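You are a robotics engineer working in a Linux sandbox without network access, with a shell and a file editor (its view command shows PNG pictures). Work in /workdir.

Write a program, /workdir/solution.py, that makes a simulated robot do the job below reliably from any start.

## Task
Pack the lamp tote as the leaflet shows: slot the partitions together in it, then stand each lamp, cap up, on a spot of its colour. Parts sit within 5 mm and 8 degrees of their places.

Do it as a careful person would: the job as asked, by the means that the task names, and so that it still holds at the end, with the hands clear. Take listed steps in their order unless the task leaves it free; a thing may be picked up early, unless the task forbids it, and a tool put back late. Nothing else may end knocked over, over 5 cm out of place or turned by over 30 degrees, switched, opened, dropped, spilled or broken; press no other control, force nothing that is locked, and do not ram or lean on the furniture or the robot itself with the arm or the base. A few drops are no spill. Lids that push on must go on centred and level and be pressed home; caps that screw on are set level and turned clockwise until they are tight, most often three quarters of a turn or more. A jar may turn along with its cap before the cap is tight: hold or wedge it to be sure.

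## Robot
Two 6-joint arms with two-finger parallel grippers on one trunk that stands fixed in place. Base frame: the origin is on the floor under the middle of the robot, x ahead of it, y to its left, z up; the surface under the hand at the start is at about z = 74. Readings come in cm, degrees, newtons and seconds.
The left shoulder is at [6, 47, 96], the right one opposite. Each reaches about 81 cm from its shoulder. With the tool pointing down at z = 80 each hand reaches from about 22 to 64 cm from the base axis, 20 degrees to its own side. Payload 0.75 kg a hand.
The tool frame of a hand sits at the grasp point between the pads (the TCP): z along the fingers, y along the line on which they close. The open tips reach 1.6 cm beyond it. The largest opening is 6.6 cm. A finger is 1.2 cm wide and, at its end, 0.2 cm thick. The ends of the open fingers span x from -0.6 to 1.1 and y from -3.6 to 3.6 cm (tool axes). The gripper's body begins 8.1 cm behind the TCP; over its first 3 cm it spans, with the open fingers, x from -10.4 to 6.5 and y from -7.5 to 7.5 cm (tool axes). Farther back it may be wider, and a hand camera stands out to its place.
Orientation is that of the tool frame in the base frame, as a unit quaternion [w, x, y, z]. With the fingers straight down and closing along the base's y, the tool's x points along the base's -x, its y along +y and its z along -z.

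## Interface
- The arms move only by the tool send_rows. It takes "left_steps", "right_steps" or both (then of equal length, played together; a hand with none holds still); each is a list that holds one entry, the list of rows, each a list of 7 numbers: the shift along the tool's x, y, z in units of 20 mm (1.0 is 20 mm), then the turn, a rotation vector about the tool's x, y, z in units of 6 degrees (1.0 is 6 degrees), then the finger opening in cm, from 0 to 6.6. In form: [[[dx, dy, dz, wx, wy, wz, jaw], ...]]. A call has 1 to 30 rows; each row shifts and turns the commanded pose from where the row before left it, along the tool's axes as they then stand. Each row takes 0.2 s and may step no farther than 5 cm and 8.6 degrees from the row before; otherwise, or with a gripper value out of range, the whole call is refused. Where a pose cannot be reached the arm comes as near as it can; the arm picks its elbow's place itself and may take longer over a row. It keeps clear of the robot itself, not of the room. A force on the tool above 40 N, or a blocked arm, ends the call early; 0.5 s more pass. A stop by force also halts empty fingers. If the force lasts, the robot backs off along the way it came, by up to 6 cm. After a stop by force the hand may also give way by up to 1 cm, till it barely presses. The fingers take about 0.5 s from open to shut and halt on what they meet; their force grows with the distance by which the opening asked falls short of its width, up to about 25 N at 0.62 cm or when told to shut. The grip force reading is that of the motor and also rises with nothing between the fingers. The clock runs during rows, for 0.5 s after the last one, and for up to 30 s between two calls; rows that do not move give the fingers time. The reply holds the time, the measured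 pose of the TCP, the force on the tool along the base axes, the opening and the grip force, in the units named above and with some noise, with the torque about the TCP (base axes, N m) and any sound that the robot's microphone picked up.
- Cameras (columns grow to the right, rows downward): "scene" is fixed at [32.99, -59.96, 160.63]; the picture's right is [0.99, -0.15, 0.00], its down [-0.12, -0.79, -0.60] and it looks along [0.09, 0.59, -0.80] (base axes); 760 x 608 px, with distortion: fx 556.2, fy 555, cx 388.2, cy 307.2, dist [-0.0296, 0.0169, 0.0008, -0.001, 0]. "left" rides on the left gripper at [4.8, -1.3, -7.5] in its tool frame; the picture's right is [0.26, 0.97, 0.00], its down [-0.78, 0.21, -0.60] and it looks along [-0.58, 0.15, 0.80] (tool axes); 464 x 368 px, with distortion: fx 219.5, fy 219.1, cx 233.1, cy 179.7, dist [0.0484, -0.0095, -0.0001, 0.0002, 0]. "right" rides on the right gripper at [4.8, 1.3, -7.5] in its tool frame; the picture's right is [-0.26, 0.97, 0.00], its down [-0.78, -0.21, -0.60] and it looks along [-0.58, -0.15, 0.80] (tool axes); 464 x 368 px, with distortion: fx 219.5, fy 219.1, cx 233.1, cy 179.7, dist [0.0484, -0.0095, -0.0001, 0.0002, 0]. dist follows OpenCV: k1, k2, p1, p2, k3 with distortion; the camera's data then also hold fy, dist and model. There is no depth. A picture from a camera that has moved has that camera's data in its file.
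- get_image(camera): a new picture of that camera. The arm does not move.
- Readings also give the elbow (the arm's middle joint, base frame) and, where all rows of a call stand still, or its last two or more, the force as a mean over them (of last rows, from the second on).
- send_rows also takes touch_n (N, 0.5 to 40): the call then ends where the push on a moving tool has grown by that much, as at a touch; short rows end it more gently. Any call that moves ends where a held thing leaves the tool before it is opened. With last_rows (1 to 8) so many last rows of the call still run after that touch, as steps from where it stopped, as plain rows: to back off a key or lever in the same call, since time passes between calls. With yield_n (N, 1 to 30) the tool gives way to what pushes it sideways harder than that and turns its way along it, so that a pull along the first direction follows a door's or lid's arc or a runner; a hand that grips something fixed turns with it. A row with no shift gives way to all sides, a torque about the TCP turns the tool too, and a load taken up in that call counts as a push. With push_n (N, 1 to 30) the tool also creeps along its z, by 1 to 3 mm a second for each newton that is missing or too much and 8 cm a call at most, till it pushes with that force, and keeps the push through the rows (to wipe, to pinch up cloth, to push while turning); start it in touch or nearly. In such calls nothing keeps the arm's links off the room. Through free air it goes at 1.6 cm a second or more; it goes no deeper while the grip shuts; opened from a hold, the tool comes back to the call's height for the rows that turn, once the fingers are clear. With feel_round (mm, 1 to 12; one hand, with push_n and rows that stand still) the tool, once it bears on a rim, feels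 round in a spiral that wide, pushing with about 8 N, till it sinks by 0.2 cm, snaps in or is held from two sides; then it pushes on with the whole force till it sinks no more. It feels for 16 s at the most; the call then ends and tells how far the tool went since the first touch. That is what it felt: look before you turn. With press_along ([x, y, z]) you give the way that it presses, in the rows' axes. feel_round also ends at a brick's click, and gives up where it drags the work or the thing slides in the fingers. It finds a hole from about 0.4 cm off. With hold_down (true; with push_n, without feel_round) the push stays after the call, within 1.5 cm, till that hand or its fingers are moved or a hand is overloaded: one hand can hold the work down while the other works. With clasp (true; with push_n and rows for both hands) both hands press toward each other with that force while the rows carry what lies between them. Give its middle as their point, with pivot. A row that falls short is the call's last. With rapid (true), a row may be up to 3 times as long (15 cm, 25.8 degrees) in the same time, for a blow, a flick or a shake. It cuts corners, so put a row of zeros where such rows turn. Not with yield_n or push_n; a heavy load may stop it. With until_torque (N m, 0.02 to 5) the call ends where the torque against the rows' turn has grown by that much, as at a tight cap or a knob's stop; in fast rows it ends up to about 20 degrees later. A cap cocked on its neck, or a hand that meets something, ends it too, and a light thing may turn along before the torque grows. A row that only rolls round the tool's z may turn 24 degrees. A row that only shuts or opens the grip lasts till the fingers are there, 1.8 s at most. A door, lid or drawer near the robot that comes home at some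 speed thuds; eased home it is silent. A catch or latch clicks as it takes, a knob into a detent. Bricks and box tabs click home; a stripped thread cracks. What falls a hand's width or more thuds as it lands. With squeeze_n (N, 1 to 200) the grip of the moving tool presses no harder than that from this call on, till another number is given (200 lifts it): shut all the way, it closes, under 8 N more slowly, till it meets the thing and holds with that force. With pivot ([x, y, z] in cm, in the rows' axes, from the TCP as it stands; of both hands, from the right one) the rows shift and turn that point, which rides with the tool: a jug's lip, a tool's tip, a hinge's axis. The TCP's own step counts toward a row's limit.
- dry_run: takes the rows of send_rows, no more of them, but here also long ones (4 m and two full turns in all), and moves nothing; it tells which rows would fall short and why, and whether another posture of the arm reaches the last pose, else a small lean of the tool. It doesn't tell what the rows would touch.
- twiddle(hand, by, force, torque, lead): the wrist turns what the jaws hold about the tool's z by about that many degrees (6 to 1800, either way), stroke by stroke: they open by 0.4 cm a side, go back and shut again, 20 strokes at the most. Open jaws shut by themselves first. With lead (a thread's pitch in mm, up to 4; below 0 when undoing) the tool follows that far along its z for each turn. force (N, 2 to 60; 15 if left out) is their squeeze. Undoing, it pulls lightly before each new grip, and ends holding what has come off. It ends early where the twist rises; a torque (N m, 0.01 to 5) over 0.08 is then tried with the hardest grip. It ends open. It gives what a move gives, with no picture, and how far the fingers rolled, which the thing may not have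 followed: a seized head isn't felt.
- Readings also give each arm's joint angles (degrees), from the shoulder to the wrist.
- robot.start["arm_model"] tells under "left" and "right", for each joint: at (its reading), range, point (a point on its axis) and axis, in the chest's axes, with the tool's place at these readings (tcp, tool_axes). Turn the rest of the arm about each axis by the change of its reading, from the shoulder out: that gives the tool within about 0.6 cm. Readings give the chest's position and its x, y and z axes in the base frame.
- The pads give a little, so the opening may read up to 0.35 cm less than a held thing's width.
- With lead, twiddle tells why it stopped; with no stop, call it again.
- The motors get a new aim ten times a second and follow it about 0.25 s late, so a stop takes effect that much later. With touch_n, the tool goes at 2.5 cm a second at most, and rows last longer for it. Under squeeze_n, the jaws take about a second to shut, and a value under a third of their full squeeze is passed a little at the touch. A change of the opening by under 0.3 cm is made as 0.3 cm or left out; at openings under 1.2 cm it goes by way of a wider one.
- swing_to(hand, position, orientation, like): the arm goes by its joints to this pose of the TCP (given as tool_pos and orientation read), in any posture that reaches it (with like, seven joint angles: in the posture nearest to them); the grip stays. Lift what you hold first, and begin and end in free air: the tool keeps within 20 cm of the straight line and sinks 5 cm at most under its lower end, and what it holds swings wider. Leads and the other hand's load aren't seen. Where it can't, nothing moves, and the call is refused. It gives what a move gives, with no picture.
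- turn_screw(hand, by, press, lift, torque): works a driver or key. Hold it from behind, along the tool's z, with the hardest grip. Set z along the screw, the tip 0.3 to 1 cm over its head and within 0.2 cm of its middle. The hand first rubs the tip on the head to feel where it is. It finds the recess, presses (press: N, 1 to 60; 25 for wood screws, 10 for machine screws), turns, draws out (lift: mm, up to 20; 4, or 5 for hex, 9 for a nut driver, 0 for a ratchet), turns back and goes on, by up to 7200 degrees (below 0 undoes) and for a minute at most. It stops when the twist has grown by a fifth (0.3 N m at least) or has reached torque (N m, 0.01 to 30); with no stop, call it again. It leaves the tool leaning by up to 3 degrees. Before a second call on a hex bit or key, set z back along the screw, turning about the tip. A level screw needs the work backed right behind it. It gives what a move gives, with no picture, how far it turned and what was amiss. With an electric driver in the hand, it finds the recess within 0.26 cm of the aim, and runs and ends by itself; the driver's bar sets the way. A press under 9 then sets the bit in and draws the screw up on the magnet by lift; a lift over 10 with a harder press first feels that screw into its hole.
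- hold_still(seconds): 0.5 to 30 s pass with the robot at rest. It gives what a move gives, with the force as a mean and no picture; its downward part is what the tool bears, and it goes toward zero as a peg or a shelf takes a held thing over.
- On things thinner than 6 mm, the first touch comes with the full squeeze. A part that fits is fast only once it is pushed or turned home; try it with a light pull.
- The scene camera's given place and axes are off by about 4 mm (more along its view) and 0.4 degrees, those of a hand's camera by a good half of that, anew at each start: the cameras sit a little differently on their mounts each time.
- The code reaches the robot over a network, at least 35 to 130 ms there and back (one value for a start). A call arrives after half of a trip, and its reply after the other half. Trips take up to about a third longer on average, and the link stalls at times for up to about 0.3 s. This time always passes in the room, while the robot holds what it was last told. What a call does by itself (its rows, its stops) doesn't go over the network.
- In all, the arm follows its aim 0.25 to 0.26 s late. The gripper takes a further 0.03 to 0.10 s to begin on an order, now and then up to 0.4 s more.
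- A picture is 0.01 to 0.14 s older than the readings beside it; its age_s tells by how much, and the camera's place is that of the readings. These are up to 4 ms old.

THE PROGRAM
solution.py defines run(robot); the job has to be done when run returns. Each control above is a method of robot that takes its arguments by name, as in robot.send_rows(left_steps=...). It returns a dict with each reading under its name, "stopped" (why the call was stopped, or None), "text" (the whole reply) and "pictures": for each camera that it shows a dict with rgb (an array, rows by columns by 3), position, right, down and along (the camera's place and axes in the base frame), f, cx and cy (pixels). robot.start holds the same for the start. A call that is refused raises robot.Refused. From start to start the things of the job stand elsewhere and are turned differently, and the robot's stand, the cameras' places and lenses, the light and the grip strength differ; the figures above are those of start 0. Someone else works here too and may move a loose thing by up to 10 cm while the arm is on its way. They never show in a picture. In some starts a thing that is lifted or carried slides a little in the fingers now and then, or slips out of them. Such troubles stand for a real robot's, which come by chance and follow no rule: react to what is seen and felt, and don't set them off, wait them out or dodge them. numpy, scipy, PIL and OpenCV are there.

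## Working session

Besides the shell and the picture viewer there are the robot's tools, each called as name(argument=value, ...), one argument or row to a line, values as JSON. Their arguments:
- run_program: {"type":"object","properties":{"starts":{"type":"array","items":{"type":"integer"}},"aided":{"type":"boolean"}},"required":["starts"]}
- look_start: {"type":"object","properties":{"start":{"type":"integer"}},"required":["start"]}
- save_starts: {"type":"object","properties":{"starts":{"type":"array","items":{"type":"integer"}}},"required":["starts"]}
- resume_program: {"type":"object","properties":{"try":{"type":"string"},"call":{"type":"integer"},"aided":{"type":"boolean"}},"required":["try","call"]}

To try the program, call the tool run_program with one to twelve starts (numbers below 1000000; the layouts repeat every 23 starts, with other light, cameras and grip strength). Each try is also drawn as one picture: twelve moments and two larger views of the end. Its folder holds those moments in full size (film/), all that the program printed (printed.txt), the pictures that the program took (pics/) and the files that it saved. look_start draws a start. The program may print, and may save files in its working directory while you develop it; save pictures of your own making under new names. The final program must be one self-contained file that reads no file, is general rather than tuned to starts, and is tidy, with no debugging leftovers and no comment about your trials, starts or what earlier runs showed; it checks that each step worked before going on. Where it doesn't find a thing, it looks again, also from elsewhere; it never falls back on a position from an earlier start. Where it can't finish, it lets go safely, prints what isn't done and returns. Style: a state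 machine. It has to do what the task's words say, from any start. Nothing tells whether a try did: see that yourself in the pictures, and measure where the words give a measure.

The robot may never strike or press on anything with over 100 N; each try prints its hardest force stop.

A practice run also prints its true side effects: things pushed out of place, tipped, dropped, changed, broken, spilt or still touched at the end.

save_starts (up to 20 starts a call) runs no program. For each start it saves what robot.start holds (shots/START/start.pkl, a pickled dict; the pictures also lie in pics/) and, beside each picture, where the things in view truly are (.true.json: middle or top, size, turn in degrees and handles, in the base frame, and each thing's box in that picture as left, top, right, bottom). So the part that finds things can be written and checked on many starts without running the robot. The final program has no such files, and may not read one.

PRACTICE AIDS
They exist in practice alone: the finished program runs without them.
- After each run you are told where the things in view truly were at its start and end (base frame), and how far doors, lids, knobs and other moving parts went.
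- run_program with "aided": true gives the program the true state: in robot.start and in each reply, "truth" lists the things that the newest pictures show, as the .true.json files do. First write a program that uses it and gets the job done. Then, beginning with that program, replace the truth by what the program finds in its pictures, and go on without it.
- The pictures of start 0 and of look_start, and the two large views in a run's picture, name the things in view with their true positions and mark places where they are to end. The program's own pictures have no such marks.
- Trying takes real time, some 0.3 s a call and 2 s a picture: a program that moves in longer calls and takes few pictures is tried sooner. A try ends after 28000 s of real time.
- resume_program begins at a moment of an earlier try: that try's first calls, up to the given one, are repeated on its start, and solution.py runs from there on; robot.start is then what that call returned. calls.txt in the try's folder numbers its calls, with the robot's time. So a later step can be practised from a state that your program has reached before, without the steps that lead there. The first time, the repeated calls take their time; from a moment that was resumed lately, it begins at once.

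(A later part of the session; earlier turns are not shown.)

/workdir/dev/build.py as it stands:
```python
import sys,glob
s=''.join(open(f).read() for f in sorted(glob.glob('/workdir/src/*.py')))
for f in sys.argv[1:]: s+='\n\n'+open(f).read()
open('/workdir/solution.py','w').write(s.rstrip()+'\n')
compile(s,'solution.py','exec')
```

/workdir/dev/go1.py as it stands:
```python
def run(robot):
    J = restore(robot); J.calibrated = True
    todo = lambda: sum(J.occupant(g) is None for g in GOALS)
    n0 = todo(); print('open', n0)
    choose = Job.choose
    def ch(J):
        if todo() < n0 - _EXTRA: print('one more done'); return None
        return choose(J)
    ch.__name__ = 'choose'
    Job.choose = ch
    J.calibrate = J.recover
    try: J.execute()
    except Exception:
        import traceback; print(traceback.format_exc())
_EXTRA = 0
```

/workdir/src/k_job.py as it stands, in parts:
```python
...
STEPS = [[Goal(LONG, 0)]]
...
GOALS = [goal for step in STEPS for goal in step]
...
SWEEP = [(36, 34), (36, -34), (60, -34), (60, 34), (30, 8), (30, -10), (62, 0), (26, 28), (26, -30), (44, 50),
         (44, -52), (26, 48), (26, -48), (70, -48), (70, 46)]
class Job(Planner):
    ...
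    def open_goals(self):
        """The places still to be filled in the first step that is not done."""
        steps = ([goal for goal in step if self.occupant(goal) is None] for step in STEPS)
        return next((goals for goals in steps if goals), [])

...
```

View /workdir/tmp/a.png

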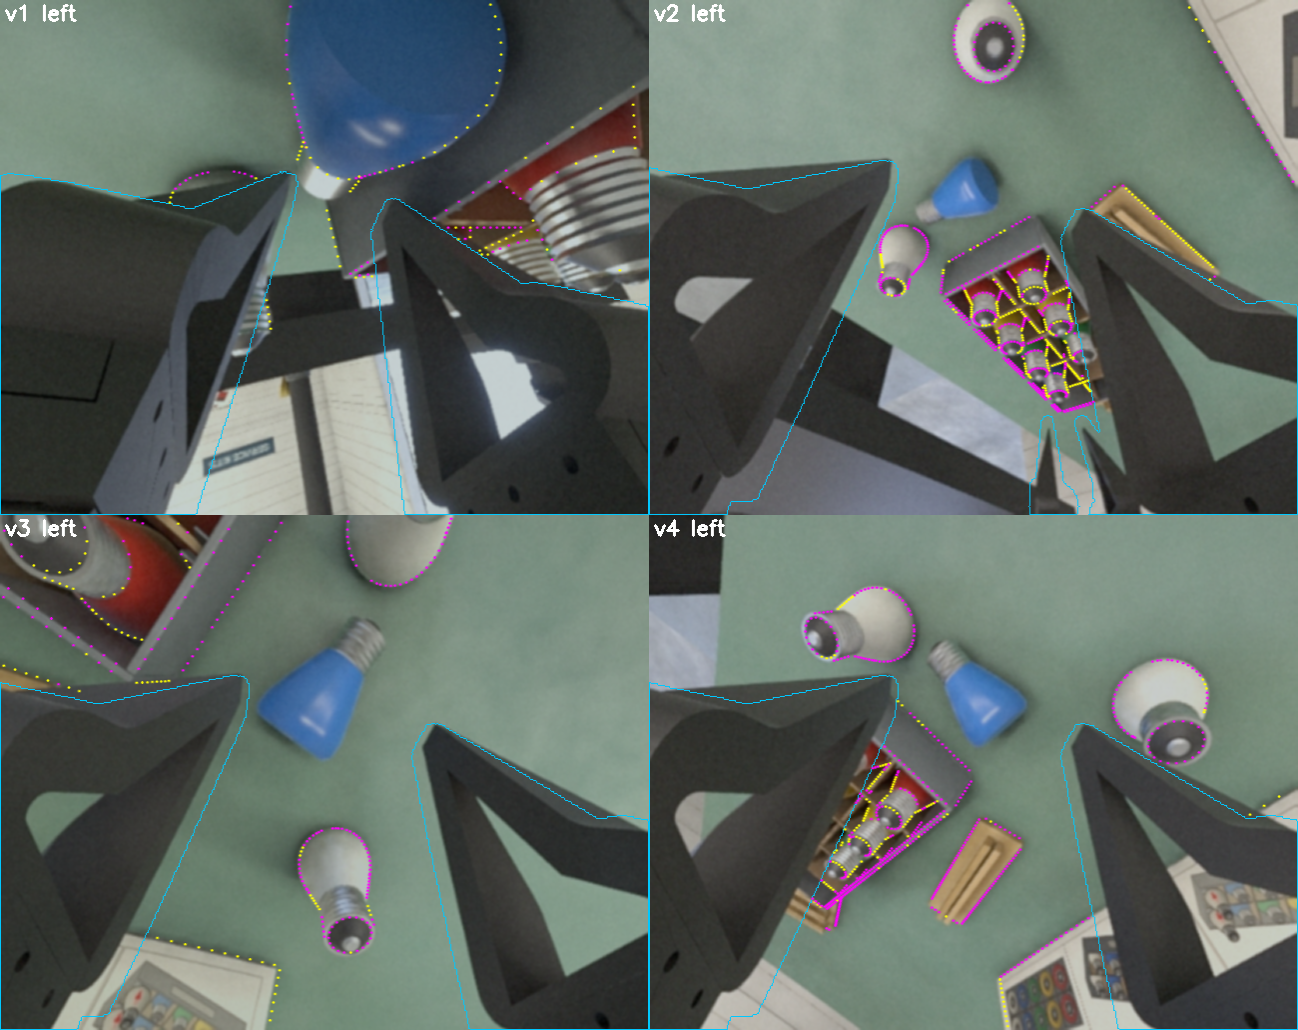

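```bash
cd /workdir && python dev/resume.py 033_start3024 157 dev/go1.py; sed -n 360,390p runs/033_start3028/log.txt | cut -c1-200
```

```text
call 449
   v139 left tote True 193/202 [ 0.02  0.02 -0.04 -0.02 -0.   -0.  ] jumps 0 est-true [-0.03  0.    0.  ] dyaw -0.5 tilt 0.0/0
   v140 right tote True 136/148 [-0.01  0.    0.03 -0.02  0.    0.01] jumps 0 est-true [-0.03  0.    0.  ] dyaw -0.5 tilt 0.0/0
   v[139, 140] load True 78/96 slid [-0.6   0.41  0.29 -0.06  0.07 -0.03] w 0.2 est-true [-0.03 -0.02 -0.05] dyaw -0.6 tilt 0.8/1
   settle 0.04 -> 0.04 in 0
   lower True off [ 0.1   0.22 -0.13 -0.08  0.   -0.04] F [-0.4, -0.9, 3.2]
   v141 left tote True 118/127 [-0.02  0.03 -0.06 -0.01 -0.01  0.01] jumps 0 est-true [-0.03 -0.    0.  ] dyaw -0.5 tilt 0.0/0
   v142 right tote True 87/96 [-0.01  0.01  0.09  0.01  0.02  0.02] jumps 0 est-true [-0.03  0.01  0.  ] dyaw -0.5 tilt 0.0/0
   v[141, 142] load True 93/113 slid [-0.13 -0.51 -0.2   0.04  0.01  0.03] w 0.2 est-true [-0.02 -0.01 -0.  ] dyaw -0.4 tilt 0.4/1
   lower True off [-0.22  0.43 -0.05 -0.11 -0.23 -0.27] F [-3.3, -3.5, 2.9]
   lower True off [-0.05  0.14  0.07 -0.03 -0.03 -0.02] F [3.7, 3.3, 10.0]
   v143 left tote True 120/134 [ 0.02  0.01 -0.07 -0.03 -0.03  0.01] jumps 0 est-true [-0.05 -0.02  0.  ] dyaw 0.5 tilt 0.0/0
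   v144 right tote True 108/115 [-0.02  0.05 -0.05  0.    0.02  0.03] jumps 0 est-true [-0.05 -0.    0.  ] dyaw 0.4 tilt 0.0/0
   v[143, 144] load True 50/61 slid [ 0.51 -0.56  0.28 -0.02 -0.   -0.14] w 0.2 est-true [-0.03  0.01  0.12] dyaw -0.6 tilt 0.7/2
   grip right (1.8000000000000003,) width 1.8 force 0.0
   v145 left tote True 145/162 [ 0.05 -0.    0.   -0.   -0.01 -0.01] jumps 0 est-true [-0.06 -0.01  0.  ] dyaw 0.4 tilt 0.0/0
   v146 right tote True 107/112 [-0.01  0.01 -0.02 -0.01  0.03 -0.  ] jumps 0 est-true [-0.06  0.    0.  ] dyaw 0.4 tilt 0.0/0
   packed sh 0.22/3.6 sh 0.18/0.3 sh 0.20/0.1 sh 0.06/2.6 lo 0.16/0.6 re 0.07/0.1 re 0.10/0.1 ye 1.90/43.6
CHOOSE t=985 call=426 cpu=99
FETCH t=985 call=426 cpu=100 yellow lamp [40.45  5.24 75.82] right x 0.0 z 6.2 tilt 30 flip 0 lean 0 cost 2.04 goal [-5.7   2.85]
   v147 right tote True 145/153 [-0.01  0.03  0.    0.01 -0.02 -0.01] jumps 0 est-true [-0.06 -0.    0.  ] dyaw 0.4 tilt 0.0/0
   v147 confirms ['blue l'] missing []
   packed sh 0.19/3.5 sh 0.13/0.5 sh 0.20/0.1 sh 0.05/3.6 lo 0.19/0.7 re 0.07/0.1 re 0.10/0.1 ye 1.90/43.6
   v148 right tote True 106/111 [-0.02  0.01  0.04  0.01 -0.02 -0.01] jumps 0 est-true [-0.05 -0.01  0.  ] dyaw 0.4 tilt 0.0/0
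   v148 confirms ['blue l'] missing []
   packed sh 0.18/3.4 sh 0.13/0.5 sh 0.20/0.1 sh 0.05/3.6 lo 0.18/0.8 re 0.07/0.1 re 0.10/0.1 ye 1.90/43.6
   settle 0.35 -> 0.14 in 1
   settle 0.20 -> 0.20 in 0
   grip right (0, 24) width 0.0 force 17.9
   grip right (4.2,) width 4.15 force 0.1
>>> Trouble in fetch: the fingers did not get hold of the yellow lamp
RECOVER t=1013 call=437 cpu=101
```

resume_program(
  try="033_start3024",
  call=449,
  aided=true,
)

```text
start 3024: the program ran to its end; ended at 1169 s after 100 calls; force stops 0; side effects: lt red2 on the floor; picture: runs/035_start3024/film.png
truly, at the start (base frame, cm): grey lamp tote middle [50.7, -16.6, 76.7], turned -88.0 degrees; long partition middle [65.1, -16.9, 77.3], turned -114.0 degrees; short partition middle [52.4, -36.4, 77.3], turned 2.0 degrees; short partition middle [52.5, -40.4, 77.3], turned 2.0 degrees; short partition middle [52.7, -44.3, 77.3], turned 2.0 degrees; short partition middle [52.8, -48.3, 77.3], turned 2.0 degrees; red reflector lamp middle [37.8, 1.1, 77.8], turned -76.0 degrees; red reflector lamp middle [33.1, -28.7, 77.8], turned 146.0 degrees; yellow reflector lamp middle [47.4, 14.5, 77.8], turned 38.0 degrees; yellow reflector lamp middle [38.2, 27.9, 77.8], turned 171.0 degrees; green reflector lamp middle [68.0, -38.4, 77.8], turned -131.0 degrees; green reflector lamp middle [65.6, 16.4, 77.8], turned 146.0 degrees; blue reflector lamp middle [34.2, -11.6, 77.8], turned 123.0 degrees; blue reflector lamp middle [37.7, -40.8, 77.8], turned 82.0 degrees; white reflector lamp middle [64.7, 26.2, 77.8], turned -49.0 degrees; white reflector lamp middle [35.0, 13.3, 77.8], turned -87.0 degrees
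truly, at the end (base frame, cm): grey lamp tote middle [50.7, -16.5, 76.7], turned -88.0 degrees; long partition middle [50.7, -16.6, 76.9], turned -88.0 degrees; short partition middle [50.8, -19.4, 76.9], turned 2.0 degrees; short partition middle [51.0, -25.1, 76.9], turned 2.0 degrees; short partition middle [50.3, -8.1, 76.9], turned -2.0 degrees; short partition middle [50.6, -13.7, 76.9], turned 1.0 degrees; red reflector lamp middle [47.4, -5.3, 78.2], turned -66.0 degrees; yellow reflector lamp middle [47.8, -10.9, 78.2], turned 72.0 degrees; yellow reflector lamp middle [44.4, 1.3, 76.0], turned -116.0 degrees; green reflector lamp middle [68.0, -38.4, 77.8], turned -131.0 degrees; green reflector lamp middle [65.6, 16.4, 77.8], turned 146.0 degrees; blue reflector lamp middle [37.7, -40.8, 77.8], turned 82.0 degrees; white reflector lamp middle [64.7, 26.2, 77.8], turned -49.0 degrees; white reflector lamp middle [32.9, 21.0, 77.8], turned -85.0 degrees; wide partition holder middle [52.6, -42.5, 75.1], turned 2.0 degrees
open 8
Trouble in search: not found: red lamp
Trouble in search: not found: red lamp
Not done: red lamp, yellow lamp, green lamp, green lamp, blue lamp, blue lamp, white lamp, white lamp
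```

```bash
cd /workdir && grep -E "^[A-Z>]|add_lamp" runs/035_start3024/log.txt | cut -c1-170; python dev/resume.py 033_start3027 203 dev/go1.py
```

```text
>>> open 8
RECOVER t=923 call=1 cpu=1
SEARCH t=929 call=5 cpu=1
>>> Trouble in search: not found: red lamp
RECOVER t=1032 call=46 cpu=14
SEARCH t=1038 call=50 cpu=14
>>> Trouble in search: not found: red lamp
RECOVER t=1148 call=92 cpu=27
FINISH t=1155 call=96 cpu=27
>>> Not done: red lamp, yellow lamp, green lamp, green lamp, blue lamp, blue lamp, white lamp, white lamp
call 633
```

resume_program(
  try="033_start3027",
  call=633,
  aided=true,
)

```text
start 3027: the program ran to its end; ended at 1537 s after 19 calls; force stops 0; side effects: none; picture: runs/036_start3027/film.png
truly, at the start (base frame, cm): grey lamp tote middle [38.8, 6.0, 76.7], turned -81.0 degrees; long partition middle [52.0, 2.5, 77.3], turned -96.0 degrees; short partition middle [49.2, -24.1, 77.3], turned -20.0 degrees; short partition middle [47.9, -27.8, 77.3], turned -20.0 degrees; short partition middle [46.6, -31.6, 77.3], turned -20.0 degrees; short partition middle [45.2, -35.4, 77.3], turned -20.0 degrees; red reflector lamp middle [30.3, 42.9, 77.8], turned -6.0 degrees; red reflector lamp middle [33.6, -26.5, 77.8], turned 12.0 degrees; yellow reflector lamp middle [42.0, 28.1, 77.8], turned -39.0 degrees; yellow reflector lamp middle [43.0, 38.9, 77.8], turned -108.0 degrees; green reflector lamp middle [34.9, -15.7, 77.8], turned -168.0 degrees; green reflector lamp middle [61.2, 23.0, 77.8], turned 142.0 degrees; blue reflector lamp middle [51.9, 26.0, 77.8], turned 179.0 degrees; blue reflector lamp middle [26.3, -26.4, 77.8], turned -100.0 degrees; white reflector lamp middle [27.1, 31.2, 77.8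], turned 72.0 degrees; white reflector lamp middle [24.5, 15.5, 77.8], turned 60.0 degrees
truly, at the end (base frame, cm): grey lamp tote middle [38.9, 5.9, 76.7], turned -81.0 degrees; long partition middle [38.9, 6.1, 76.9], turned -81.0 degrees; short partition middle [38.4, 8.8, 76.9], turned 9.0 degrees; short partition middle [37.5, 14.5, 76.9], turned 9.0 degrees; short partition middle [39.4, 3.2, 76.9], turned 12.0 degrees; short partition middle [40.3, -2.3, 76.9], turned 8.0 degrees; red reflector lamp middle [39.8, 17.7, 78.2], turned -110.0 degrees; red reflector lamp middle [34.3, 16.7, 78.2], turned -61.0 degrees; yellow reflector lamp middle [35.2, 11.2, 78.2], turned -41.0 degrees; yellow reflector lamp middle [40.8, 12.0, 78.2], turned 99.0 degrees; green reflector lamp middle [36.0, 5.3, 78.2], turned 102.0 degrees; blue reflector lamp middle [51.9, 26.0, 77.8], turned 179.0 degrees; blue reflector lamp middle [26.3, -26.4, 77.8], turned -100.0 degrees; white reflector lamp middle [27.1, 31.2, 77.8], turned 72.0 degrees; white reflector lamp middle [24.5, 15.5, 77.8], turned 60.0 degrees; narrow partition holder middle [52.0, 2.5, 75.1], turned -96.0 degrees
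open 6
one more done
Not done: green lamp, blue lamp, blue lamp, white lamp, white lamp
```

```bash
cd /workdir && cut -c1-170 runs/036_start3027/log.txt | head -40
```

```text
>>> open 6
RECOVER t=1501 call=1 cpu=1
CHOOSE t=1507 call=5 cpu=1
FETCH t=1507 call=5 cpu=2 short partition [39.99 -2.33 74.47] right x -3.0 z 3.5 tilt 10 flip 0 lean 0 cost 0.24 goal [8.55 0.  ]
   v0 right tote True 93/104 [0.01 0.01 0.06 0.02 0.02 0.  ] jumps 0 est-true [-0.19  0.23  0.  ] dyaw 0.5 tilt 0.0/0
   v0 confirms [] missing []
   packed lo 0.15/0.8 ye 0.12/0.1 sh 0.11/0.5 sh 0.14/0.6 sh 0.18/2.6 sh 0.25/18.9 re 0.10/0.2 re 0.07/0.1 ye 0.09/0.0 gr 0.18/0.1
   v1 right tote True 75/78 [ 0.01  0.   -0.12  0.01 -0.   -0.  ] jumps 0 est-true [-0.19  0.23  0.  ] dyaw 0.5 tilt 0.0/0
   v1 confirms [] missing []
   packed lo 0.16/0.9 ye 0.12/0.1 sh 0.11/0.5 sh 0.14/0.6 sh 0.19/3.0 sh 0.24/19.8 re 0.10/0.2 re 0.07/0.1 ye 0.09/0.0 gr 0.18/0.1
   settle 0.13 -> 0.13 in 0
   settle 0.28 -> 0.28 in 0
   grip right (0, 200) width 0.18 force 29.0
STRAIGHTEN t=1520 call=12 cpu=3
   grip right (1.8000000000000003,) width 1.78 force 0.1
   v2 right tote True 143/148 [-0.01  0.    0.33  0.06  0.05 -0.01] jumps 0 est-true [-0.23  0.28  0.  ] dyaw 0.8 tilt 0.0/0
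   v3 right tote True 268/274 [ 0.   -0.01 -0.01  0.01 -0.03 -0.01] jumps 0 est-true [-0.22  0.27  0.  ] dyaw 0.8 tilt 0.0/0
   packed lo 0.23/0.8 ye 0.18/0.1 sh 0.22/0.3 sh 0.14/0.6 sh 0.18/2.8 sh 0.25/1.2 re 0.10/0.2 re 0.07/0.1 ye 0.08/0.1 gr 0.19/0.1
>>> one more done
>>> Not done: green lamp, blue lamp, blue lamp, white lamp, white lamp
```

```bash
cd /workdir && cat > dev/skip1.py <<'E'
_restore = restore
def restore(robot):
    J = _restore(robot); g = J.open_goals()[0]
    for s in STEPS:
        if g in s: s.remove(g)
    GOALS.remove(g); return J
E
python dev/resume.py 033_start3024 157 dev/go1.py dev/skip1.py
```

```text
call 449
```

resume_program(
  try="033_start3024",
  call=449,
  aided=true,
)

```text
start 3024: the program ran to its end; ended at 1150 s after 98 calls; force stops 0; side effects: lt red2 on the floor; picture: runs/037_start3024/film.png
truly, at the start (base frame, cm): grey lamp tote middle [50.7, -16.6, 76.7], turned -88.0 degrees; long partition middle [65.1, -16.9, 77.3], turned -114.0 degrees; short partition middle [52.4, -36.4, 77.3], turned 2.0 degrees; short partition middle [52.5, -40.4, 77.3], turned 2.0 degrees; short partition middle [52.7, -44.3, 77.3], turned 2.0 degrees; short partition middle [52.8, -48.3, 77.3], turned 2.0 degrees; red reflector lamp middle [37.8, 1.1, 77.8], turned -76.0 degrees; red reflector lamp middle [33.1, -28.7, 77.8], turned 146.0 degrees; yellow reflector lamp middle [47.4, 14.5, 77.8], turned 38.0 degrees; yellow reflector lamp middle [38.2, 27.9, 77.8], turned 171.0 degrees; green reflector lamp middle [68.0, -38.4, 77.8], turned -131.0 degrees; green reflector lamp middle [65.6, 16.4, 77.8], turned 146.0 degrees; blue reflector lamp middle [34.2, -11.6, 77.8], turned 123.0 degrees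; blue reflector lamp middle [37.7, -40.8, 77.8], turned 82.0 degrees; white reflector lamp middle [64.7, 26.2, 77.8], turned -49.0 degrees; white reflector lamp middle [35.0, 13.3, 77.8], turned -87.0 degrees
truly, at the end (base frame, cm): grey lamp tote middle [50.7, -16.5, 76.7], turned -88.0 degrees; long partition middle [50.7, -16.6, 76.9], turned -88.0 degrees; short partition middle [50.8, -19.4, 76.9], turned 2.0 degrees; short partition middle [51.0, -25.1, 76.9], turned 2.0 degrees; short partition middle [50.3, -8.1, 76.9], turned -2.0 degrees; short partition middle [50.6, -13.7, 76.9], turned 1.0 degrees; red reflector lamp middle [47.4, -5.3, 78.2], turned -66.0 degrees; yellow reflector lamp middle [47.8, -10.9, 78.2], turned 72.0 degrees; yellow reflector lamp middle [53.3, -10.9, 78.2], turned 92.0 degrees; green reflector lamp middle [68.0, -38.4, 77.8], turned -131.0 degrees; green reflector lamp middle [65.6, 16.4, 77.8], turned 146.0 degrees; blue reflector lamp middle [34.2, -11.6, 77.8], turned 123.0 degrees; blue reflector lamp middle [37.7, -40.8, 77.8], turned 82.0 degrees; white reflector lamp middle [64.7, 26.2, 77.8], turned -49.0 degrees; white reflector lamp middle [32.9, 21.0, 77.8], turned -85.0 degrees; narrow partition holder middle [65.1, -16.9, 75.1], turned -114.0 degrees
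open 7
one more done
Not done: green lamp, green lamp, blue lamp, blue lamp, white lamp, white lamp
```

```bash
cd /workdir && grep -E "^[A-Z>]|add_lamp" runs/037_start3024/log.txt | cut -c1-170; python dev/resume.py 033_start3028 146 dev/go1.py
```

```text
>>> open 7
RECOVER t=923 call=1 cpu=0
CHOOSE t=929 call=5 cpu=0
MAKE_ROOM t=929 call=5 cpu=1
FETCH t=929 call=5 cpu=2 yellow lamp [41.27  3.9  76.7 ] left x -0.8 z 4.8 tilt 129 flip 0 lean 0 cost 0.55 goal [-5.7   2.85]
SWEEP t=944 call=12 cpu=3
SEARCH t=951 call=14 cpu=3
   v[3, 4, 5] add_lamp yellow lamp 3 True est-true [-0.2   0.21  0.11] dyaw 0.0 tilt 100.5/101
   v[6, 7, 8] add_lamp white lamp 2 True est-true [-0.41  0.23  0.05] dyaw 0.0 tilt 0.0/0
CHOOSE t=993 call=30 cpu=8
FETCH t=993 call=30 cpu=10 yellow lamp [41.97  6.16 76.71] left x -0.4 z 6.1 tilt 105 flip 0 lean 0 cost 0.25 goal [-5.7   2.85]
CARRY t=1014 call=39 cpu=11
SET_DOWN t=1014 call=39 cpu=13
CHOOSE t=1031 call=46 cpu=13
FETCH t=1031 call=46 cpu=14 yellow lamp [32.01 -0.33 76.7 ] left x 0.0 z 6.2 tilt 50 flip 1 lean 0 cost 0.78 goal [-5.7   2.85]
CARRY t=1062 call=58 cpu=15
SET_DOWN t=1062 call=58 cpu=15
CHOOSE t=1082 call=66 cpu=16
FETCH t=1082 call=66 cpu=16 yellow lamp [33.27  0.42 74.  ] right x 0.0 z 6.2 tilt 10 flip 0 lean 0 cost 0.00 goal [-5.7   2.85]
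CARRY t=1112 call=78 cpu=18
INSERT t=1112 call=78 cpu=18 right x -0.0 z 6.3 tilt 10 flip 0 lean 0 cost 0.53
>>> one more done
>>> Not done: green lamp, green lamp, blue lamp, blue lamp, white lamp, white lamp
call 426
```

resume_program(
  try="033_start3028",
  call=426,
  aided=true,
)

```text
start 3028: the program ran to its end; ended at 1038 s after 22 calls; force stops 0; side effects: none; picture: runs/038_start3028/film.png
truly, at the start (base frame, cm): grey lamp tote middle [43.3, -0.9, 76.7], turned -86.0 degrees; long partition middle [56.5, 2.0, 77.3], turned -90.0 degrees; short partition middle [49.5, -25.0, 77.3], turned -13.0 degrees; short partition middle [48.6, -28.9, 77.3], turned -13.0 degrees; short partition middle [47.7, -32.8, 77.3], turned -13.0 degrees; short partition middle [46.8, -36.7, 77.3], turned -13.0 degrees; red reflector lamp middle [47.6, 21.5, 77.8], turned 166.0 degrees; red reflector lamp middle [29.9, -9.6, 77.8], turned 12.0 degrees; yellow reflector lamp middle [29.1, 12.2, 77.8], turned -130.0 degrees; yellow reflector lamp middle [38.9, 34.8, 77.8], turned -28.0 degrees; green reflector lamp middle [56.3, -16.6, 77.8], turned 94.0 degrees; green reflector lamp middle [55.7, 27.6, 77.8], turned -63.0 degrees; blue reflector lamp middle [56.5, 42.2, 77.8], turned 144.0 degrees; blue reflector lamp middle [29.1, -21.1, 77.8], turned 62.0 degrees; white reflector lamp middle [35.5, 24.4, 77.8], turned 83.0 degrees; white reflector lamp middle [42.7, 44.6, 77.8], turned 60.0 degrees
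truly, at the end (base frame, cm): grey lamp tote middle [43.3, -0.9, 76.7], turned -86.0 degrees; long partition middle [43.3, -0.9, 76.9], turned -86.0 degrees; short partition middle [42.7, 7.6, 76.9], turned 1.0 degrees; short partition middle [44.0, -9.5, 76.9], turned 5.0 degrees; short partition middle [43.1, 2.0, 76.9], turned 4.0 degrees; short partition middle [43.6, -3.7, 76.9], turned 5.0 degrees; red reflector lamp middle [45.2, 10.7, 78.2], turned 155.0 degrees; red reflector lamp middle [39.5, 10.3, 78.2], turned 91.0 degrees; yellow reflector lamp middle [40.1, 5.0, 78.2], turned -130.0 degrees; yellow reflector lamp middle [38.9, 34.8, 77.8], turned -28.0 degrees; green reflector lamp middle [56.3, -16.6, 77.8], turned 94.0 degrees; green reflector lamp middle [55.7, 27.6, 77.8], turned -63.0 degrees; blue reflector lamp middle [56.5, 42.2, 77.8], turned 144.0 degrees; blue reflector lamp middle [29.1, -21.1, 77.8], turned 62.0 degrees; white reflector lamp middle [35.5, 24.4, 77.8], turned 83.0 degrees; white reflector lamp middle [42.7, 44.6, 77.8], turned 60.0 degrees
open 8
Trouble in fetch: the yellow lamp is not seen in its place
one more done
Not done: yellow lamp, green lamp, green lamp, blue lamp, blue lamp, white lamp, white lamp
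```

```bash
cd /workdir && grep -E "^[A-Z>]|add_lamp|packed" runs/038_start3028/log.txt | cut -c1-170 | head -50
```

```text
>>> open 8
RECOVER t=987 call=1 cpu=1
CHOOSE t=992 call=5 cpu=1
FETCH t=992 call=5 cpu=3 yellow lamp [40.45  5.24 75.82] right x 0.0 z 6.2 tilt 30 flip 0 lean 0 cost 2.04 goal [-5.7   2.85]
   packed sh 0.16/3.6 sh 0.13/0.6 sh 0.12/0.0 sh 0.07/3.5 lo 0.15/0.9 re 0.07/0.1 re 0.10/0.1 ye 1.90/43.6
>>> Trouble in fetch: the yellow lamp is not seen in its place
RECOVER t=1009 call=10 cpu=4
SEARCH t=1016 call=14 cpu=4
   v[2, 3, 4] add_lamp yellow lamp 1 True est-true [-0.02 -0.04  0.05] dyaw 0.0 tilt 0.0/0
>>> one more done
>>> Not done: yellow lamp, green lamp, green lamp, blue lamp, blue lamp, white lamp, white lamp
```

```bash
cd /workdir && python dev/build.py && python dev/lint.py; cp -r src tmp/src_038; python dev/build.py dev/dbg.py dev/drop2.py
```

```text
2518 lines
```

run_program(
  starts=[3100,3101,3102,3103,3104,3105],
  aided=true,
)

```text
start 3100: the program ran to its end; ended at 2142 s after 915 calls; force stops 0; side effects: none; picture: runs/039_start3100/film.png
truly, at the start (base frame, cm): grey lamp tote middle [37.7, -4.3, 76.7], turned -87.0 degrees; long partition middle [49.2, -11.9, 77.3], turned -92.0 degrees; short partition middle [47.2, -32.2, 77.3], turned -5.0 degrees; short partition middle [46.8, -36.2, 77.3], turned -5.0 degrees; short partition middle [46.4, -40.2, 77.3], turned -5.0 degrees; short partition middle [46.1, -44.2, 77.3], turned -5.0 degrees; red reflector lamp middle [58.1, 11.2, 77.8], turned -122.0 degrees; red reflector lamp middle [32.4, -30.5, 77.8], turned -30.0 degrees; yellow reflector lamp middle [22.7, -9.5, 77.8], turned 164.0 degrees; yellow reflector lamp middle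 [27.9, 24.6, 77.8], turned -53.0 degrees; green reflector lamp middle [29.3, -43.7, 77.8], turned -99.0 degrees; green reflector lamp middle [40.3, 18.2, 77.8], turned 99.0 degrees; blue reflector lamp middle [60.3, 22.8, 77.8], turned 72.0 degrees; blue reflector lamp middle [22.7, -17.9, 77.8], turned 113.0 degrees; white reflector lamp middle [41.3, 29.0, 77.8], turned 153.0 degrees; white reflector lamp middle [23.6, 13.8, 77.8], turned -133.0 degrees
truly, at the end (base frame, cm): grey lamp tote middle [37.4, -4.4, 76.7], turned -85.0 degrees; long partition middle [37.4, -4.3, 76.9], turned -85.0 degrees; short partition middle [36.8, 4.2, 76.9], turned 4.0 degrees; short partition middle [37.7, -7.2, 76.9], turned 5.0 degrees; short partition middle [38.2, -12.8, 76.9], turned 5.0 degrees; short partition middle [37.3, -1.5, 76.9], turned 4.0 degrees; red reflector lamp middle [39.2, 7.3, 78.2], turned 138.0 degrees; red reflector lamp middle [33.7, 6.9, 78.2], turned -69.0 degrees; yellow reflector lamp middle [34.2, 1.1, 78.2], turned 168.0 degrees; yellow reflector lamp middle [39.5, 19.1, 76.0], turned 130.0 degrees; green reflector lamp middle [34.6, -4.5, 78.2], turned -64.0 degrees; green reflector lamp middle [40.3, -4.1, 78.2], turned -18.0 degrees; blue reflector lamp middle [35.0, -10.3, 78.2], turned 124.0 degrees; white reflector lamp middle [41.3, -15.4, 78.2], turned 95.0 degrees; white reflector lamp middle [35.6, -15.9, 78.2], turned 64.0 degrees; wide partition holder middle [46.6, -38.2, 75.1], turned -5.0 degrees
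Trouble in set_down: the white lamp does not come down on the table
Trouble in sweep: the left arm was stopped: stopped in row 4 (left hand): the held thing left the tool; the commanded pose is now the measured one
Trouble in fetch: the yellow lamp is not seen in its place
GIVEUP yellow lamp view 146
Trouble in fetch: the green lamp is not seen in its place
The tote is packed.
calls 915 pics 289 clock 2142.1 cpu 235

start 3101: the program ran to its end; ended at 2100 s after 866 calls; force stops 0; side effects: none; picture: runs/039_start3101/film.png
truly, at the start (base frame, cm): grey lamp tote middle [50.3, -4.0, 76.7], turned -87.0 degrees; long partition middle [63.1, -15.0, 77.3], turned -95.0 degrees; short partition middle [46.9, -22.9, 77.3], turned -3.0 degrees; short partition middle [46.7, -26.8, 77.3], turned -3.0 degrees; short partition middle [46.4, -30.8, 77.3], turned -3.0 degrees; short partition middle [46.2, -34.8, 77.3], turned -3.0 degrees; red reflector lamp middle [56.0, 16.7, 77.8], turned -21.0 degrees; red reflector lamp middle [57.6, -40.2, 77.8], turned 2.0 degrees; yellow reflector lamp middle [35.4, -0.1, 77.8], turned -111.0 degrees; yellow reflector lamp middle [34.6, 23.9, 77.8], turned 144.0 degrees; green reflector lamp middle [31.9, -28.4, 77.8], turned 120.0 degrees; green reflector lamp middle [71.4, 20.8, 77.8], turned -120.0 degrees; blue reflector lamp middle [46.5, 18.8, 77.8], turned -160.0 degrees; blue reflector lamp middle [36.6, -8.8, 77.8], turned -15.0 degrees; white reflector lamp middle [47.5, 30.7, 77.8], turned 21.0 degrees; white reflector lamp middle [34.7, 7.5, 77.8], turned 176.0 degrees
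truly, at the end (base frame, cm): grey lamp tote middle [50.3, -4.0, 76.7], turned -86.0 degrees; long partition middle [50.3, -4.0, 76.9], turned -86.0 degrees; short partition middle [50.1, -1.2, 76.9], turned 3.0 degrees; short partition middle [50.5, -6.8, 76.9], turned 10.0 degrees; short partition middle [49.8, 4.5, 76.9], turned -175.0 degrees; short partition middle [50.8, -12.5, 76.9], turned 0.0 degrees; red reflector lamp middle [46.6, 7.0, 78.2], turned -33.0 degrees; red reflector lamp middle [52.4, 7.6, 78.2], turned -153.0 degrees; yellow reflector lamp middle [52.8, 1.9, 78.2], turned 109.0 degrees; yellow reflector lamp middle [47.1, 1.6, 78.2], turned 178.0 degrees; green reflector lamp middle [47.4, -4.1, 78.2], turned 79.0 degrees; green reflector lamp middle [63.3, -4.3, 75.9], turned -68.0 degrees; blue reflector lamp middle [47.8, -10.0, 78.2], turned -104.0 degrees; blue reflector lamp middle [53.5, -9.4, 78.2], turned 16.0 degrees; white reflector lamp middle [48.1, -15.8, 78.2], turned 55.0 degrees; white reflector lamp middle [28.6, 9.8, 76.0], turned 17.0 degrees
Trouble in make_room: no grip is found for the green lamp
Trouble in make_room: no grip is found for the green lamp
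Trouble in make_room: no grip is found for the green lamp
GIVEUP green lamp view 180
Trouble in fetch: the white lamp is not seen in its place
Trouble in search: not found: white lamp
GIVEUP white lamp view 270
The tote is packed.
calls 866 pics 287 clock 2099.4 cpu 231

start 3102: the program ran to its end; ended at 1440 s after 614 calls; force stops 0; side effects: none; picture: runs/039_start3102/film.png
truly, at the start (base frame, cm): grey lamp tote middle [47.8, -13.5, 76.7], turned -91.0 degrees; long partition middle [65.4, -8.1, 77.3], turned -89.0 degrees; short partition middle [58.4, -40.6, 77.3], turned -37.0 degrees; short partition middle [56.1, -43.8, 77.3], turned -37.0 degrees; short partition middle [53.7, -47.0, 77.3], turned -37.0 degrees; short partition middle [51.3, -50.3, 77.3], turned -37.0 degrees; red reflector lamp middle [34.4, 10.8, 77.8], turned 153.0 degrees; red reflector lamp middle [33.9, -29.3, 77.8], turned 105.0 degrees; yellow reflector lamp middle [35.4, -0.2, 77.8], turned 66.0 degrees; yellow reflector lamp middle [50.2, 9.5, 77.8], turned 142.0 degrees; green reflector lamp middle [33.1, -39.8, 77.8], turned -111.0 degrees; green reflector lamp middle [36.3, 23.1, 77.8], turned -116.0 degrees; blue reflector lamp middle [58.4, 8.8, 77.8], turned -98.0 degrees; blue reflector lamp middle [35.6, -17.8, 77.8], turned 52.0 degrees; white reflector lamp middle [66.2, 20.2, 77.8], turned 132.0 degrees; white reflector lamp middle [48.9, 18.2, 77.8], turned 67.0 degrees
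truly, at the end (base frame, cm): grey lamp tote middle [48.2, -13.5, 76.7], turned -91.0 degrees; long partition middle [48.1, -13.7, 76.9], turned -91.0 degrees; short partition middle [48.0, -16.5, 76.9], turned -1.0 degrees; short partition middle [47.9, -22.2, 76.9], turned -1.0 degrees; short partition middle [48.1, -10.9, 77.0], turned -34.0 degrees; short partition middle [48.2, -5.2, 76.9], turned 15.0 degrees; red reflector lamp middle [45.3, -1.9, 78.2], turned 145.0 degrees; red reflector lamp middle [50.9, -1.9, 78.3], turned 180.0 degrees; yellow reflector lamp middle [33.6, 0.6, 77.8], turned 0.0 degrees; yellow reflector lamp middle [52.0, -8.1, 76.3], turned -153.0 degrees; green reflector lamp middle [33.1, -39.8, 77.8], turned -111.0 degrees; green reflector lamp middle [36.3, 23.1, 77.8], turned -116.0 degrees; blue reflector lamp middle [58.4, 8.8, 77.8], turned -98.0 degrees; blue reflector lamp middle [35.6, -17.8, 77.8], turned 52.0 degrees; white reflector lamp middle [66.2, 20.2, 77.8], turned 132.0 degrees; white reflector lamp middle [48.9, 18.2, 77.8], turned 67.0 degrees
Trouble in fetch: the fingers did not get hold of the yellow lamp
Trouble in fetch: the fingers did not get hold of the yellow lamp
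Trouble in fetch: the fingers did not get hold of the yellow lamp
GIVEUP yellow lamp view 152
Trouble in insert: the yellow lamp does not go in
Trouble in insert: the yellow lamp does not go in
Trouble in insert: the yellow lamp does not go in
Trouble in insert: the yellow lamp does not go in
Trouble in insert: the yellow lamp does not go in
Not done: yellow lamp, green lamp, green lamp, blue lamp, blue lamp, white lamp, white lamp
calls 614 pics 181 clock 1439.9 cpu 132

start 3103: the program ran to its end; ended at 2412 s after 1013 calls; force stops 1, the hardest at 43 N; side effects: none; picture: runs/039_start3103/film.png
truly, at the start (base frame, cm): grey lamp tote middle [46.5, 6.3, 76.7], turned -90.0 degrees; long partition middle [60.4, 6.0, 77.3], turned -88.0 degrees; short partition middle [58.8, -25.5, 77.3], turned -39.0 degrees; short partition middle [56.3, -28.6, 77.3], turned -39.0 degrees; short partition middle [53.8, -31.8, 77.3], turned -39.0 degrees; short partition middle [51.3, -34.9, 77.3], turned -39.0 degrees; red reflector lamp middle [32.5, 38.0, 77.8], turned 87.0 degrees; red reflector lamp middle [33.4, -36.0, 77.8], turned -168.0 degrees; yellow reflector lamp middle [66.1, 19.9, 77.8], turned -86.0 degrees; yellow reflector lamp middle [71.7, 31.7, 77.8], turned 162.0 degrees; green reflector lamp middle [37.0, -16.3, 77.8], turned -172.0 degrees; green reflector lamp middle [62.9, 41.8, 77.8], turned -134.0 degrees; blue reflector lamp middle [43.7, 31.8, 77.8], turned -157.0 degrees; blue reflector lamp middle [33.4, 0.6, 77.8], turned -50.0 degrees; white reflector lamp middle [33.0, 29.7, 77.8], turned 33.0 degrees; white reflector lamp middle [34.7, 19.3, 77.8], turned -170.0 degrees
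truly, at the end (base frame, cm): grey lamp tote middle [46.8, 6.3, 76.7], turned -91.0 degrees; long partition middle [46.8, 6.3, 76.9], turned -91.0 degrees; short partition middle [46.9, 14.8, 76.9], turned 0.0 degrees; short partition middle [46.8, 9.1, 76.9], turned 179.0 degrees; short partition middle [46.8, 3.5, 76.9], turned 0.0 degrees; short partition middle [46.6, -2.3, 76.9], turned -2.0 degrees; red reflector lamp middle [49.9, 17.6, 78.2], turned -136.0 degrees; red reflector lamp middle [44.2, 17.8, 78.2], turned -122.0 degrees; yellow reflector lamp middle [49.6, 11.9, 78.2], turned -88.0 degrees; yellow reflector lamp middle [44.1, 12.0, 78.2], turned 166.0 degrees; green reflector lamp middle [43.9, 6.3, 78.2], turned 132.0 degrees; green reflector lamp middle [49.8, 6.1, 78.2], turned 29.0 degrees; blue reflector lamp middle [43.8, 0.6, 78.2], turned 179.0 degrees; blue reflector lamp middle [49.6, 0.6, 78.2], turned -36.0 degrees; white reflector lamp middle [43.7, -5.1, 78.2], turned 88.0 degrees; white reflector lamp middle [49.4, -5.1, 78.2], turned -112.0 degrees
Trouble in fetch: the short partition is not seen in its place
Trouble in fetch: the short partition is not seen in its place
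Trouble in fetch: the short partition is not seen in its place
Trouble in sweep: the left arm was stopped: stopped in row 14 (left hand): the force on the tool passed its limit at 43 N (the readings are from after the stop); the commanded pose is now the measured one
Trouble in fetch: the red lamp is not seen in its place
Trouble in insert: the tote is not seen in its place
Trouble in insert: the tote is not seen in its place
Trouble in fetch: the left arm was stopped: stopped in row 9 (left hand): the held thing left the tool; the commanded pose is now the measured one
The tote is packed.
calls 1013 pics 316 clock 2411.9 cpu 252

start 3104: the program ran to its end; ended at 1188 s after 490 calls; force stops 0; side effects: none; picture: runs/039_start3104/film.png
truly, at the start (base frame, cm): grey lamp tote middle [47.7, -5.8, 76.7], turned -90.0 degrees; long partition middle [62.5, -1.3, 77.3], turned -72.0 degrees; short partition middle [48.1, -36.2, 77.3], turned 32.0 degrees; short partition middle [50.2, -39.6, 77.3], turned 32.0 degrees; short partition middle [52.3, -43.0, 77.3], turned 32.0 degrees; short partition middle [54.4, -46.4, 77.3], turned 32.0 degrees; red reflector lamp middle [48.4, 34.1, 77.8], turned -175.0 degrees; red reflector lamp middle [38.6, -25.7, 77.8], turned -126.0 degrees; yellow reflector lamp middle [50.5, 25.6, 77.8], turned -27.0 degrees; yellow reflector lamp middle [35.8, 1.6, 77.8], turned 4.0 degrees; green reflector lamp middle [64.1, -19.8, 77.8], turned 89.0 degrees; green reflector lamp middle [38.8, 19.8, 77.8], turned -54.0 degrees; blue reflector lamp middle [53.4, 16.0, 77.8], turned -93.0 degrees; blue reflector lamp middle [36.0, -17.6, 77.8], turned 77.0 degrees; white reflector lamp middle [61.7,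 29.9, 77.8], turned 84.0 degrees; white reflector lamp middle [32.0, -9.6, 77.8], turned 73.0 degrees
truly, at the end (base frame, cm): grey lamp tote middle [48.8, -6.1, 76.7], turned -92.0 degrees; long partition middle [48.7, -6.3, 76.9], turned -92.0 degrees; short partition middle [49.0, 2.2, 76.9], turned 167.0 degrees; short partition middle [48.8, -3.4, 76.9], turned 18.0 degrees; short partition middle [48.6, -9.1, 76.9], turned -2.0 degrees; short partition middle [48.4, -14.8, 76.9], turned -2.0 degrees; red reflector lamp middle [46.0, 5.6, 78.2], turned 75.0 degrees; red reflector lamp middle [51.9, 5.1, 78.2], turned 89.0 degrees; yellow reflector lamp middle [50.5, 25.6, 77.8], turned -27.0 degrees; yellow reflector lamp middle [45.1, 0.1, 78.5], turned 9.0 degrees; green reflector lamp middle [64.1, -19.8, 77.8], turned 89.0 degrees; green reflector lamp middle [38.8, 19.8, 77.8], turned -54.0 degrees; blue reflector lamp middle [53.4, 16.0, 77.8], turned -93.0 degrees; blue reflector lamp middle [36.0, -17.6, 77.8], turned 77.0 degrees; white reflector lamp middle [61.7, 29.9, 77.8], turned 84.0 degrees; white reflector lamp middle [32.0, -9.6, 77.8], turned 73.0 degrees
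Trouble in fetch: the left arm was stopped: stopped in row 10 (left hand): the held thing left the tool; the commanded pose is now the measured one
Trouble in fetch: the fingers did not get hold of the yellow lamp
Trouble in fetch: the fingers did not get hold of the yellow lamp
Trouble in fetch: the fingers did not get hold of the yellow lamp
Trouble in fetch: the fingers did not get hold of the yellow lamp
Trouble in fetch: the fingers did not get hold of the yellow lamp
Not done: short partition, short partition, yellow lamp, yellow lamp, green lamp, green lamp, blue lamp, blue lamp, white lamp, white lamp
calls 490 pics 160 clock 1187.7 cpu 127

start 3105: the program ran to its end; ended at 1957 s after 813 calls; force stops 0; side effects: none; picture: runs/039_start3105/film.png
truly, at the start (base frame, cm): grey lamp tote middle [44.1, 0.8, 76.7], turned -87.0 degrees; long partition middle [59.1, -1.5, 77.3], turned -82.0 degrees; short partition middle [58.4, -21.7, 77.3], turned -1.0 degrees; short partition middle [58.3, -25.7, 77.3], turned -1.0 degrees; short partition middle [58.1, -29.7, 77.3], turned -1.0 degrees; short partition middle [58.0, -33.7, 77.3], turned -1.0 degrees; red reflector lamp middle [63.9, 23.2, 77.8], turned -118.0 degrees; red reflector lamp middle [39.2, -37.5, 77.8], turned 31.0 degrees; yellow reflector lamp middle [32.3, 32.7, 77.8], turned -89.0 degrees; yellow reflector lamp middle [57.2, 32.2, 77.8], turned 77.0 degrees; green reflector lamp middle [40.8, -22.6, 77.8], turned -12.0 degrees; green reflector lamp middle [48.8, 24.9, 77.8], turned -42.0 degrees; blue reflector lamp middle [30.7, 25.2, 77.8], turned 18.0 degrees; blue reflector lamp middle [28.8, -17.8, 77.8], turned 33.0 degrees; white reflector lamp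 middle [40.1, 44.1, 77.8], turned 73.0 degrees; white reflector lamp middle [30.5, 9.3, 77.8], turned -66.0 degrees
truly, at the end (base frame, cm): grey lamp tote middle [44.1, 0.8, 76.7], turned -86.0 degrees; long partition middle [44.0, 0.7, 76.9], turned -86.0 degrees; short partition middle [43.4, 9.3, 76.9], turned -176.0 degrees; short partition middle [44.7, -7.8, 76.9], turned 4.0 degrees; short partition middle [43.8, 3.6, 76.9], turned 4.0 degrees; short partition middle [44.3, -2.1, 76.9], turned 5.0 degrees; red reflector lamp middle [40.5, 11.8, 78.2], turned -143.0 degrees; red reflector lamp middle [46.0, 12.4, 78.2], turned 169.0 degrees; yellow reflector lamp middle [46.2, 6.7, 78.2], turned 167.0 degrees; yellow reflector lamp middle [40.8, 6.4, 78.2], turned -72.0 degrees; green reflector lamp middle [41.3, 0.5, 78.2], turned 112.0 degrees; green reflector lamp middle [46.9, 1.0, 78.2], turned -57.0 degrees; blue reflector lamp middle [47.3, -4.7, 78.2], turned -56.0 degrees; blue reflector lamp middle [41.8, -5.2, 78.2], turned -151.0 degrees; white reflector lamp middle [33.4, 37.9, 76.0], turned 120.0 degrees; white reflector lamp middle [42.2, -11.0, 78.2], turned -87.0 degrees
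Trouble in fetch: the yellow lamp is not seen in its place
Trouble in fetch: the blue lamp is not seen in its place
Traceback (most recent call last):
  File "solution.py", line 2607, in run
    J.execute()
    ~~~~~~~~~^^
  File "solution.py", line 2027, in execute
    state = state()
  File "solution.py", line 2559, in g
    r = f(self, *a, **k)
  File "solution.py", line 2279, in make_room
    self.shun = [T[:2, 3] for T in [self.where(things[0]), self.rig.tote @ self.goal.T]]
                                               ~~~~~~^^^
IndexError: list index out of range

calls 813 pics 268 clock 1957.2 cpu 211
```

```bash
cd /workdir; grep -n "Trouble in sweep" -B14 -A22 runs/039_start3103/log.txt | cut -c1-190; echo ======; grep -n "Trouble in sweep" -B12 -A6 runs/039_start3100/log.txt | cut -c1-190; grep -c "^SWEEP" runs/039*/log.txt
```

```text
307-   v117 left tote True 70/77 [-0.01 -0.   -0.19 -0.04 -0.04 -0.  ] jumps 0 est-true [ 0.13 -0.35  0.  ] dyaw -0.6 tilt 0.0/0
308-   v118 left tote None 0/0
309-   v[116, 117, 118] add_lamp red lamp 3 True est-true [ 0.43 -0.17  0.01] dyaw 0.0 tilt 99.9/101
310-CHOOSE t=838 call=357 cpu=82
311-MAKE_ROOM t=838 call=357 cpu=84
312-FETCH t=838 call=357 cpu=85 red lamp [33.97 37.79 76.68] left x 0.3 z 4.5 tilt 145 flip 1 lean 0 cost 3.16 goal [-11.4    2.85]
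313-   v119 left tote None 24/24
314-   v119 confirms ['blue l', 'white ', 'white ', 'red la'] missing []
315-   v120 left tote None 0/0
316-   v120 confirms ['blue l', 'white ', 'white ', 'red la'] missing []
317-   settle 0.07 -> 0.07 in 0
318-   settle 0.91 -> 0.74 in 4
319-SWEEP t=866 call=367 cpu=86
320-   STOPPED send_rows stopped in row 14 (left hand): the force on the tool passed its limit at 43 N (the readings are from after the stop); the commanded pose is now the measured one []
321:>>> Trouble in sweep: the left arm was stopped: stopped in row 14 (left hand): the force on the tool passed its limit at 43 N (the readings are from after the stop); the commanded pose i
322-RECOVER t=869 call=368 cpu=86
323-CHOOSE t=877 call=372 cpu=86
324-MAKE_ROOM t=877 call=372 cpu=88
325-FETCH t=877 call=372 cpu=89 red lamp [33.97 37.77 76.71] left x 0.4 z 4.5 tilt 145 flip 1 lean 0 cost 4.54 goal [-11.4    2.85]
326-   v121 left tote None 20/21
327-   v121 confirms ['blue l', 'white '] missing []
328->>> Trouble in fetch: the red lamp is not seen in its place
329-RECOVER t=883 call=375 cpu=89
330-SEARCH t=890 call=379 cpu=89
331-   v122 left tote None 17/17
332-   v122 confirms ['green ', 'blue l', 'white ', 'yellow', 'yellow'] missing ['red lamp']
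333-   v123 left tote None 27/33
334-   v124 left tote False 11/69
335-   v125 left tote True 310/326 [-0.07 -0.03  0.05  0.03  0.01  0.01] jumps 0 est-true [ 0.14 -0.34  0.  ] dyaw -0.5 tilt 0.0/0
336-   v[123, 124, 125] add_lamp red lamp 3 True est-true [ 0.4  -0.16  0.02] dyaw 0.0 tilt 100.0/101
337-CHOOSE t=914 call=388 cpu=94
338-MAKE_ROOM t=914 call=388 cpu=95
339-FETCH t=914 call=388 cpu=95 red lamp [34.06 37.64 76.69] left x 0.2 z 4.6 tilt 129 flip 1 lean 0 cost 10.56 goal [-11.4    2.85]
340-   v126 left tote None 0/0
341-   v126 confirms ['blue l', 'white ', 'white '] missing []
342-   v127 left tote None 0/0
343-   v127 confirms ['white ', 'red la'] missing []
======
389-   v142 confirms ['green ', 'white ', 'blue l'] missing []
390-CHOOSE t=975 call=425 cpu=102
391-MAKE_ROOM t=975 call=425 cpu=104
392-FETCH t=975 call=425 cpu=104 yellow lamp [36.29 13.36 76.75] left x -0.1 z 4.8 tilt 146 flip 1 lean 0 cost 11.15 goal [-5.7   2.85]
393-   v143 left tote True 161/175 [ 0.03  0.02  0.05 -0.05 -0.02  0.01] jumps 1 est-true [0.13 0.2  0.  ] dyaw 0.4 tilt 0.0/0
394-   v143 confirms ['wide h', 'leafle', 'narrow'] missing []
395-   v144 left tote True 99/99 [ 0.02 -0.    0.03 -0.01 -0.09  0.01] jumps 1 est-true [0.12 0.19 0.  ] dyaw 0.4 tilt 0.0/0
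396-   v144 confirms ['narrow', 'yellow'] missing []
397-   settle 0.23 -> 0.12 in 1
398-   settle 0.71 -> 0.51 in 4
399-SWEEP t=1004 call=437 cpu=105
400-   STOPPED send_rows stopped in row 4 (left hand): the held thing left the tool; the commanded pose is now the measured one []
401:>>> Trouble in sweep: the left arm was stopped: stopped in row 4 (left hand): the held thing left the tool; the commanded pose is now the measured one
402-RECOVER t=1010 call=439 cpu=105
403-CHOOSE t=1017 call=443 cpu=105
404-MAKE_ROOM t=1017 call=443 cpu=107
405-FETCH t=1017 call=443 cpu=108 yellow lamp [36.33 13.36 76.73] left x -0.1 z 4.8 tilt 146 flip 1 lean 0 cost 12.12 goal [-5.7   2.85]
406-   v145 left tote True 154/176 [ 0.03  0.   -0.03  0.02 -0.23  0.01] jumps 1 est-true [0.12 0.46 0.  ] dyaw 0.4 tilt 0.0/0
407-   v145 confirms ['wide h', 'leafle', 'narrow'] missing []
runs/039_start3100/log.txt:3
runs/039_start3101/log.txt:0
runs/039_start3102/log.txt:1
runs/039_start3103/log.txt:2
runs/039_start3104/log.txt:0
runs/039_start3105/log.txt:0
```

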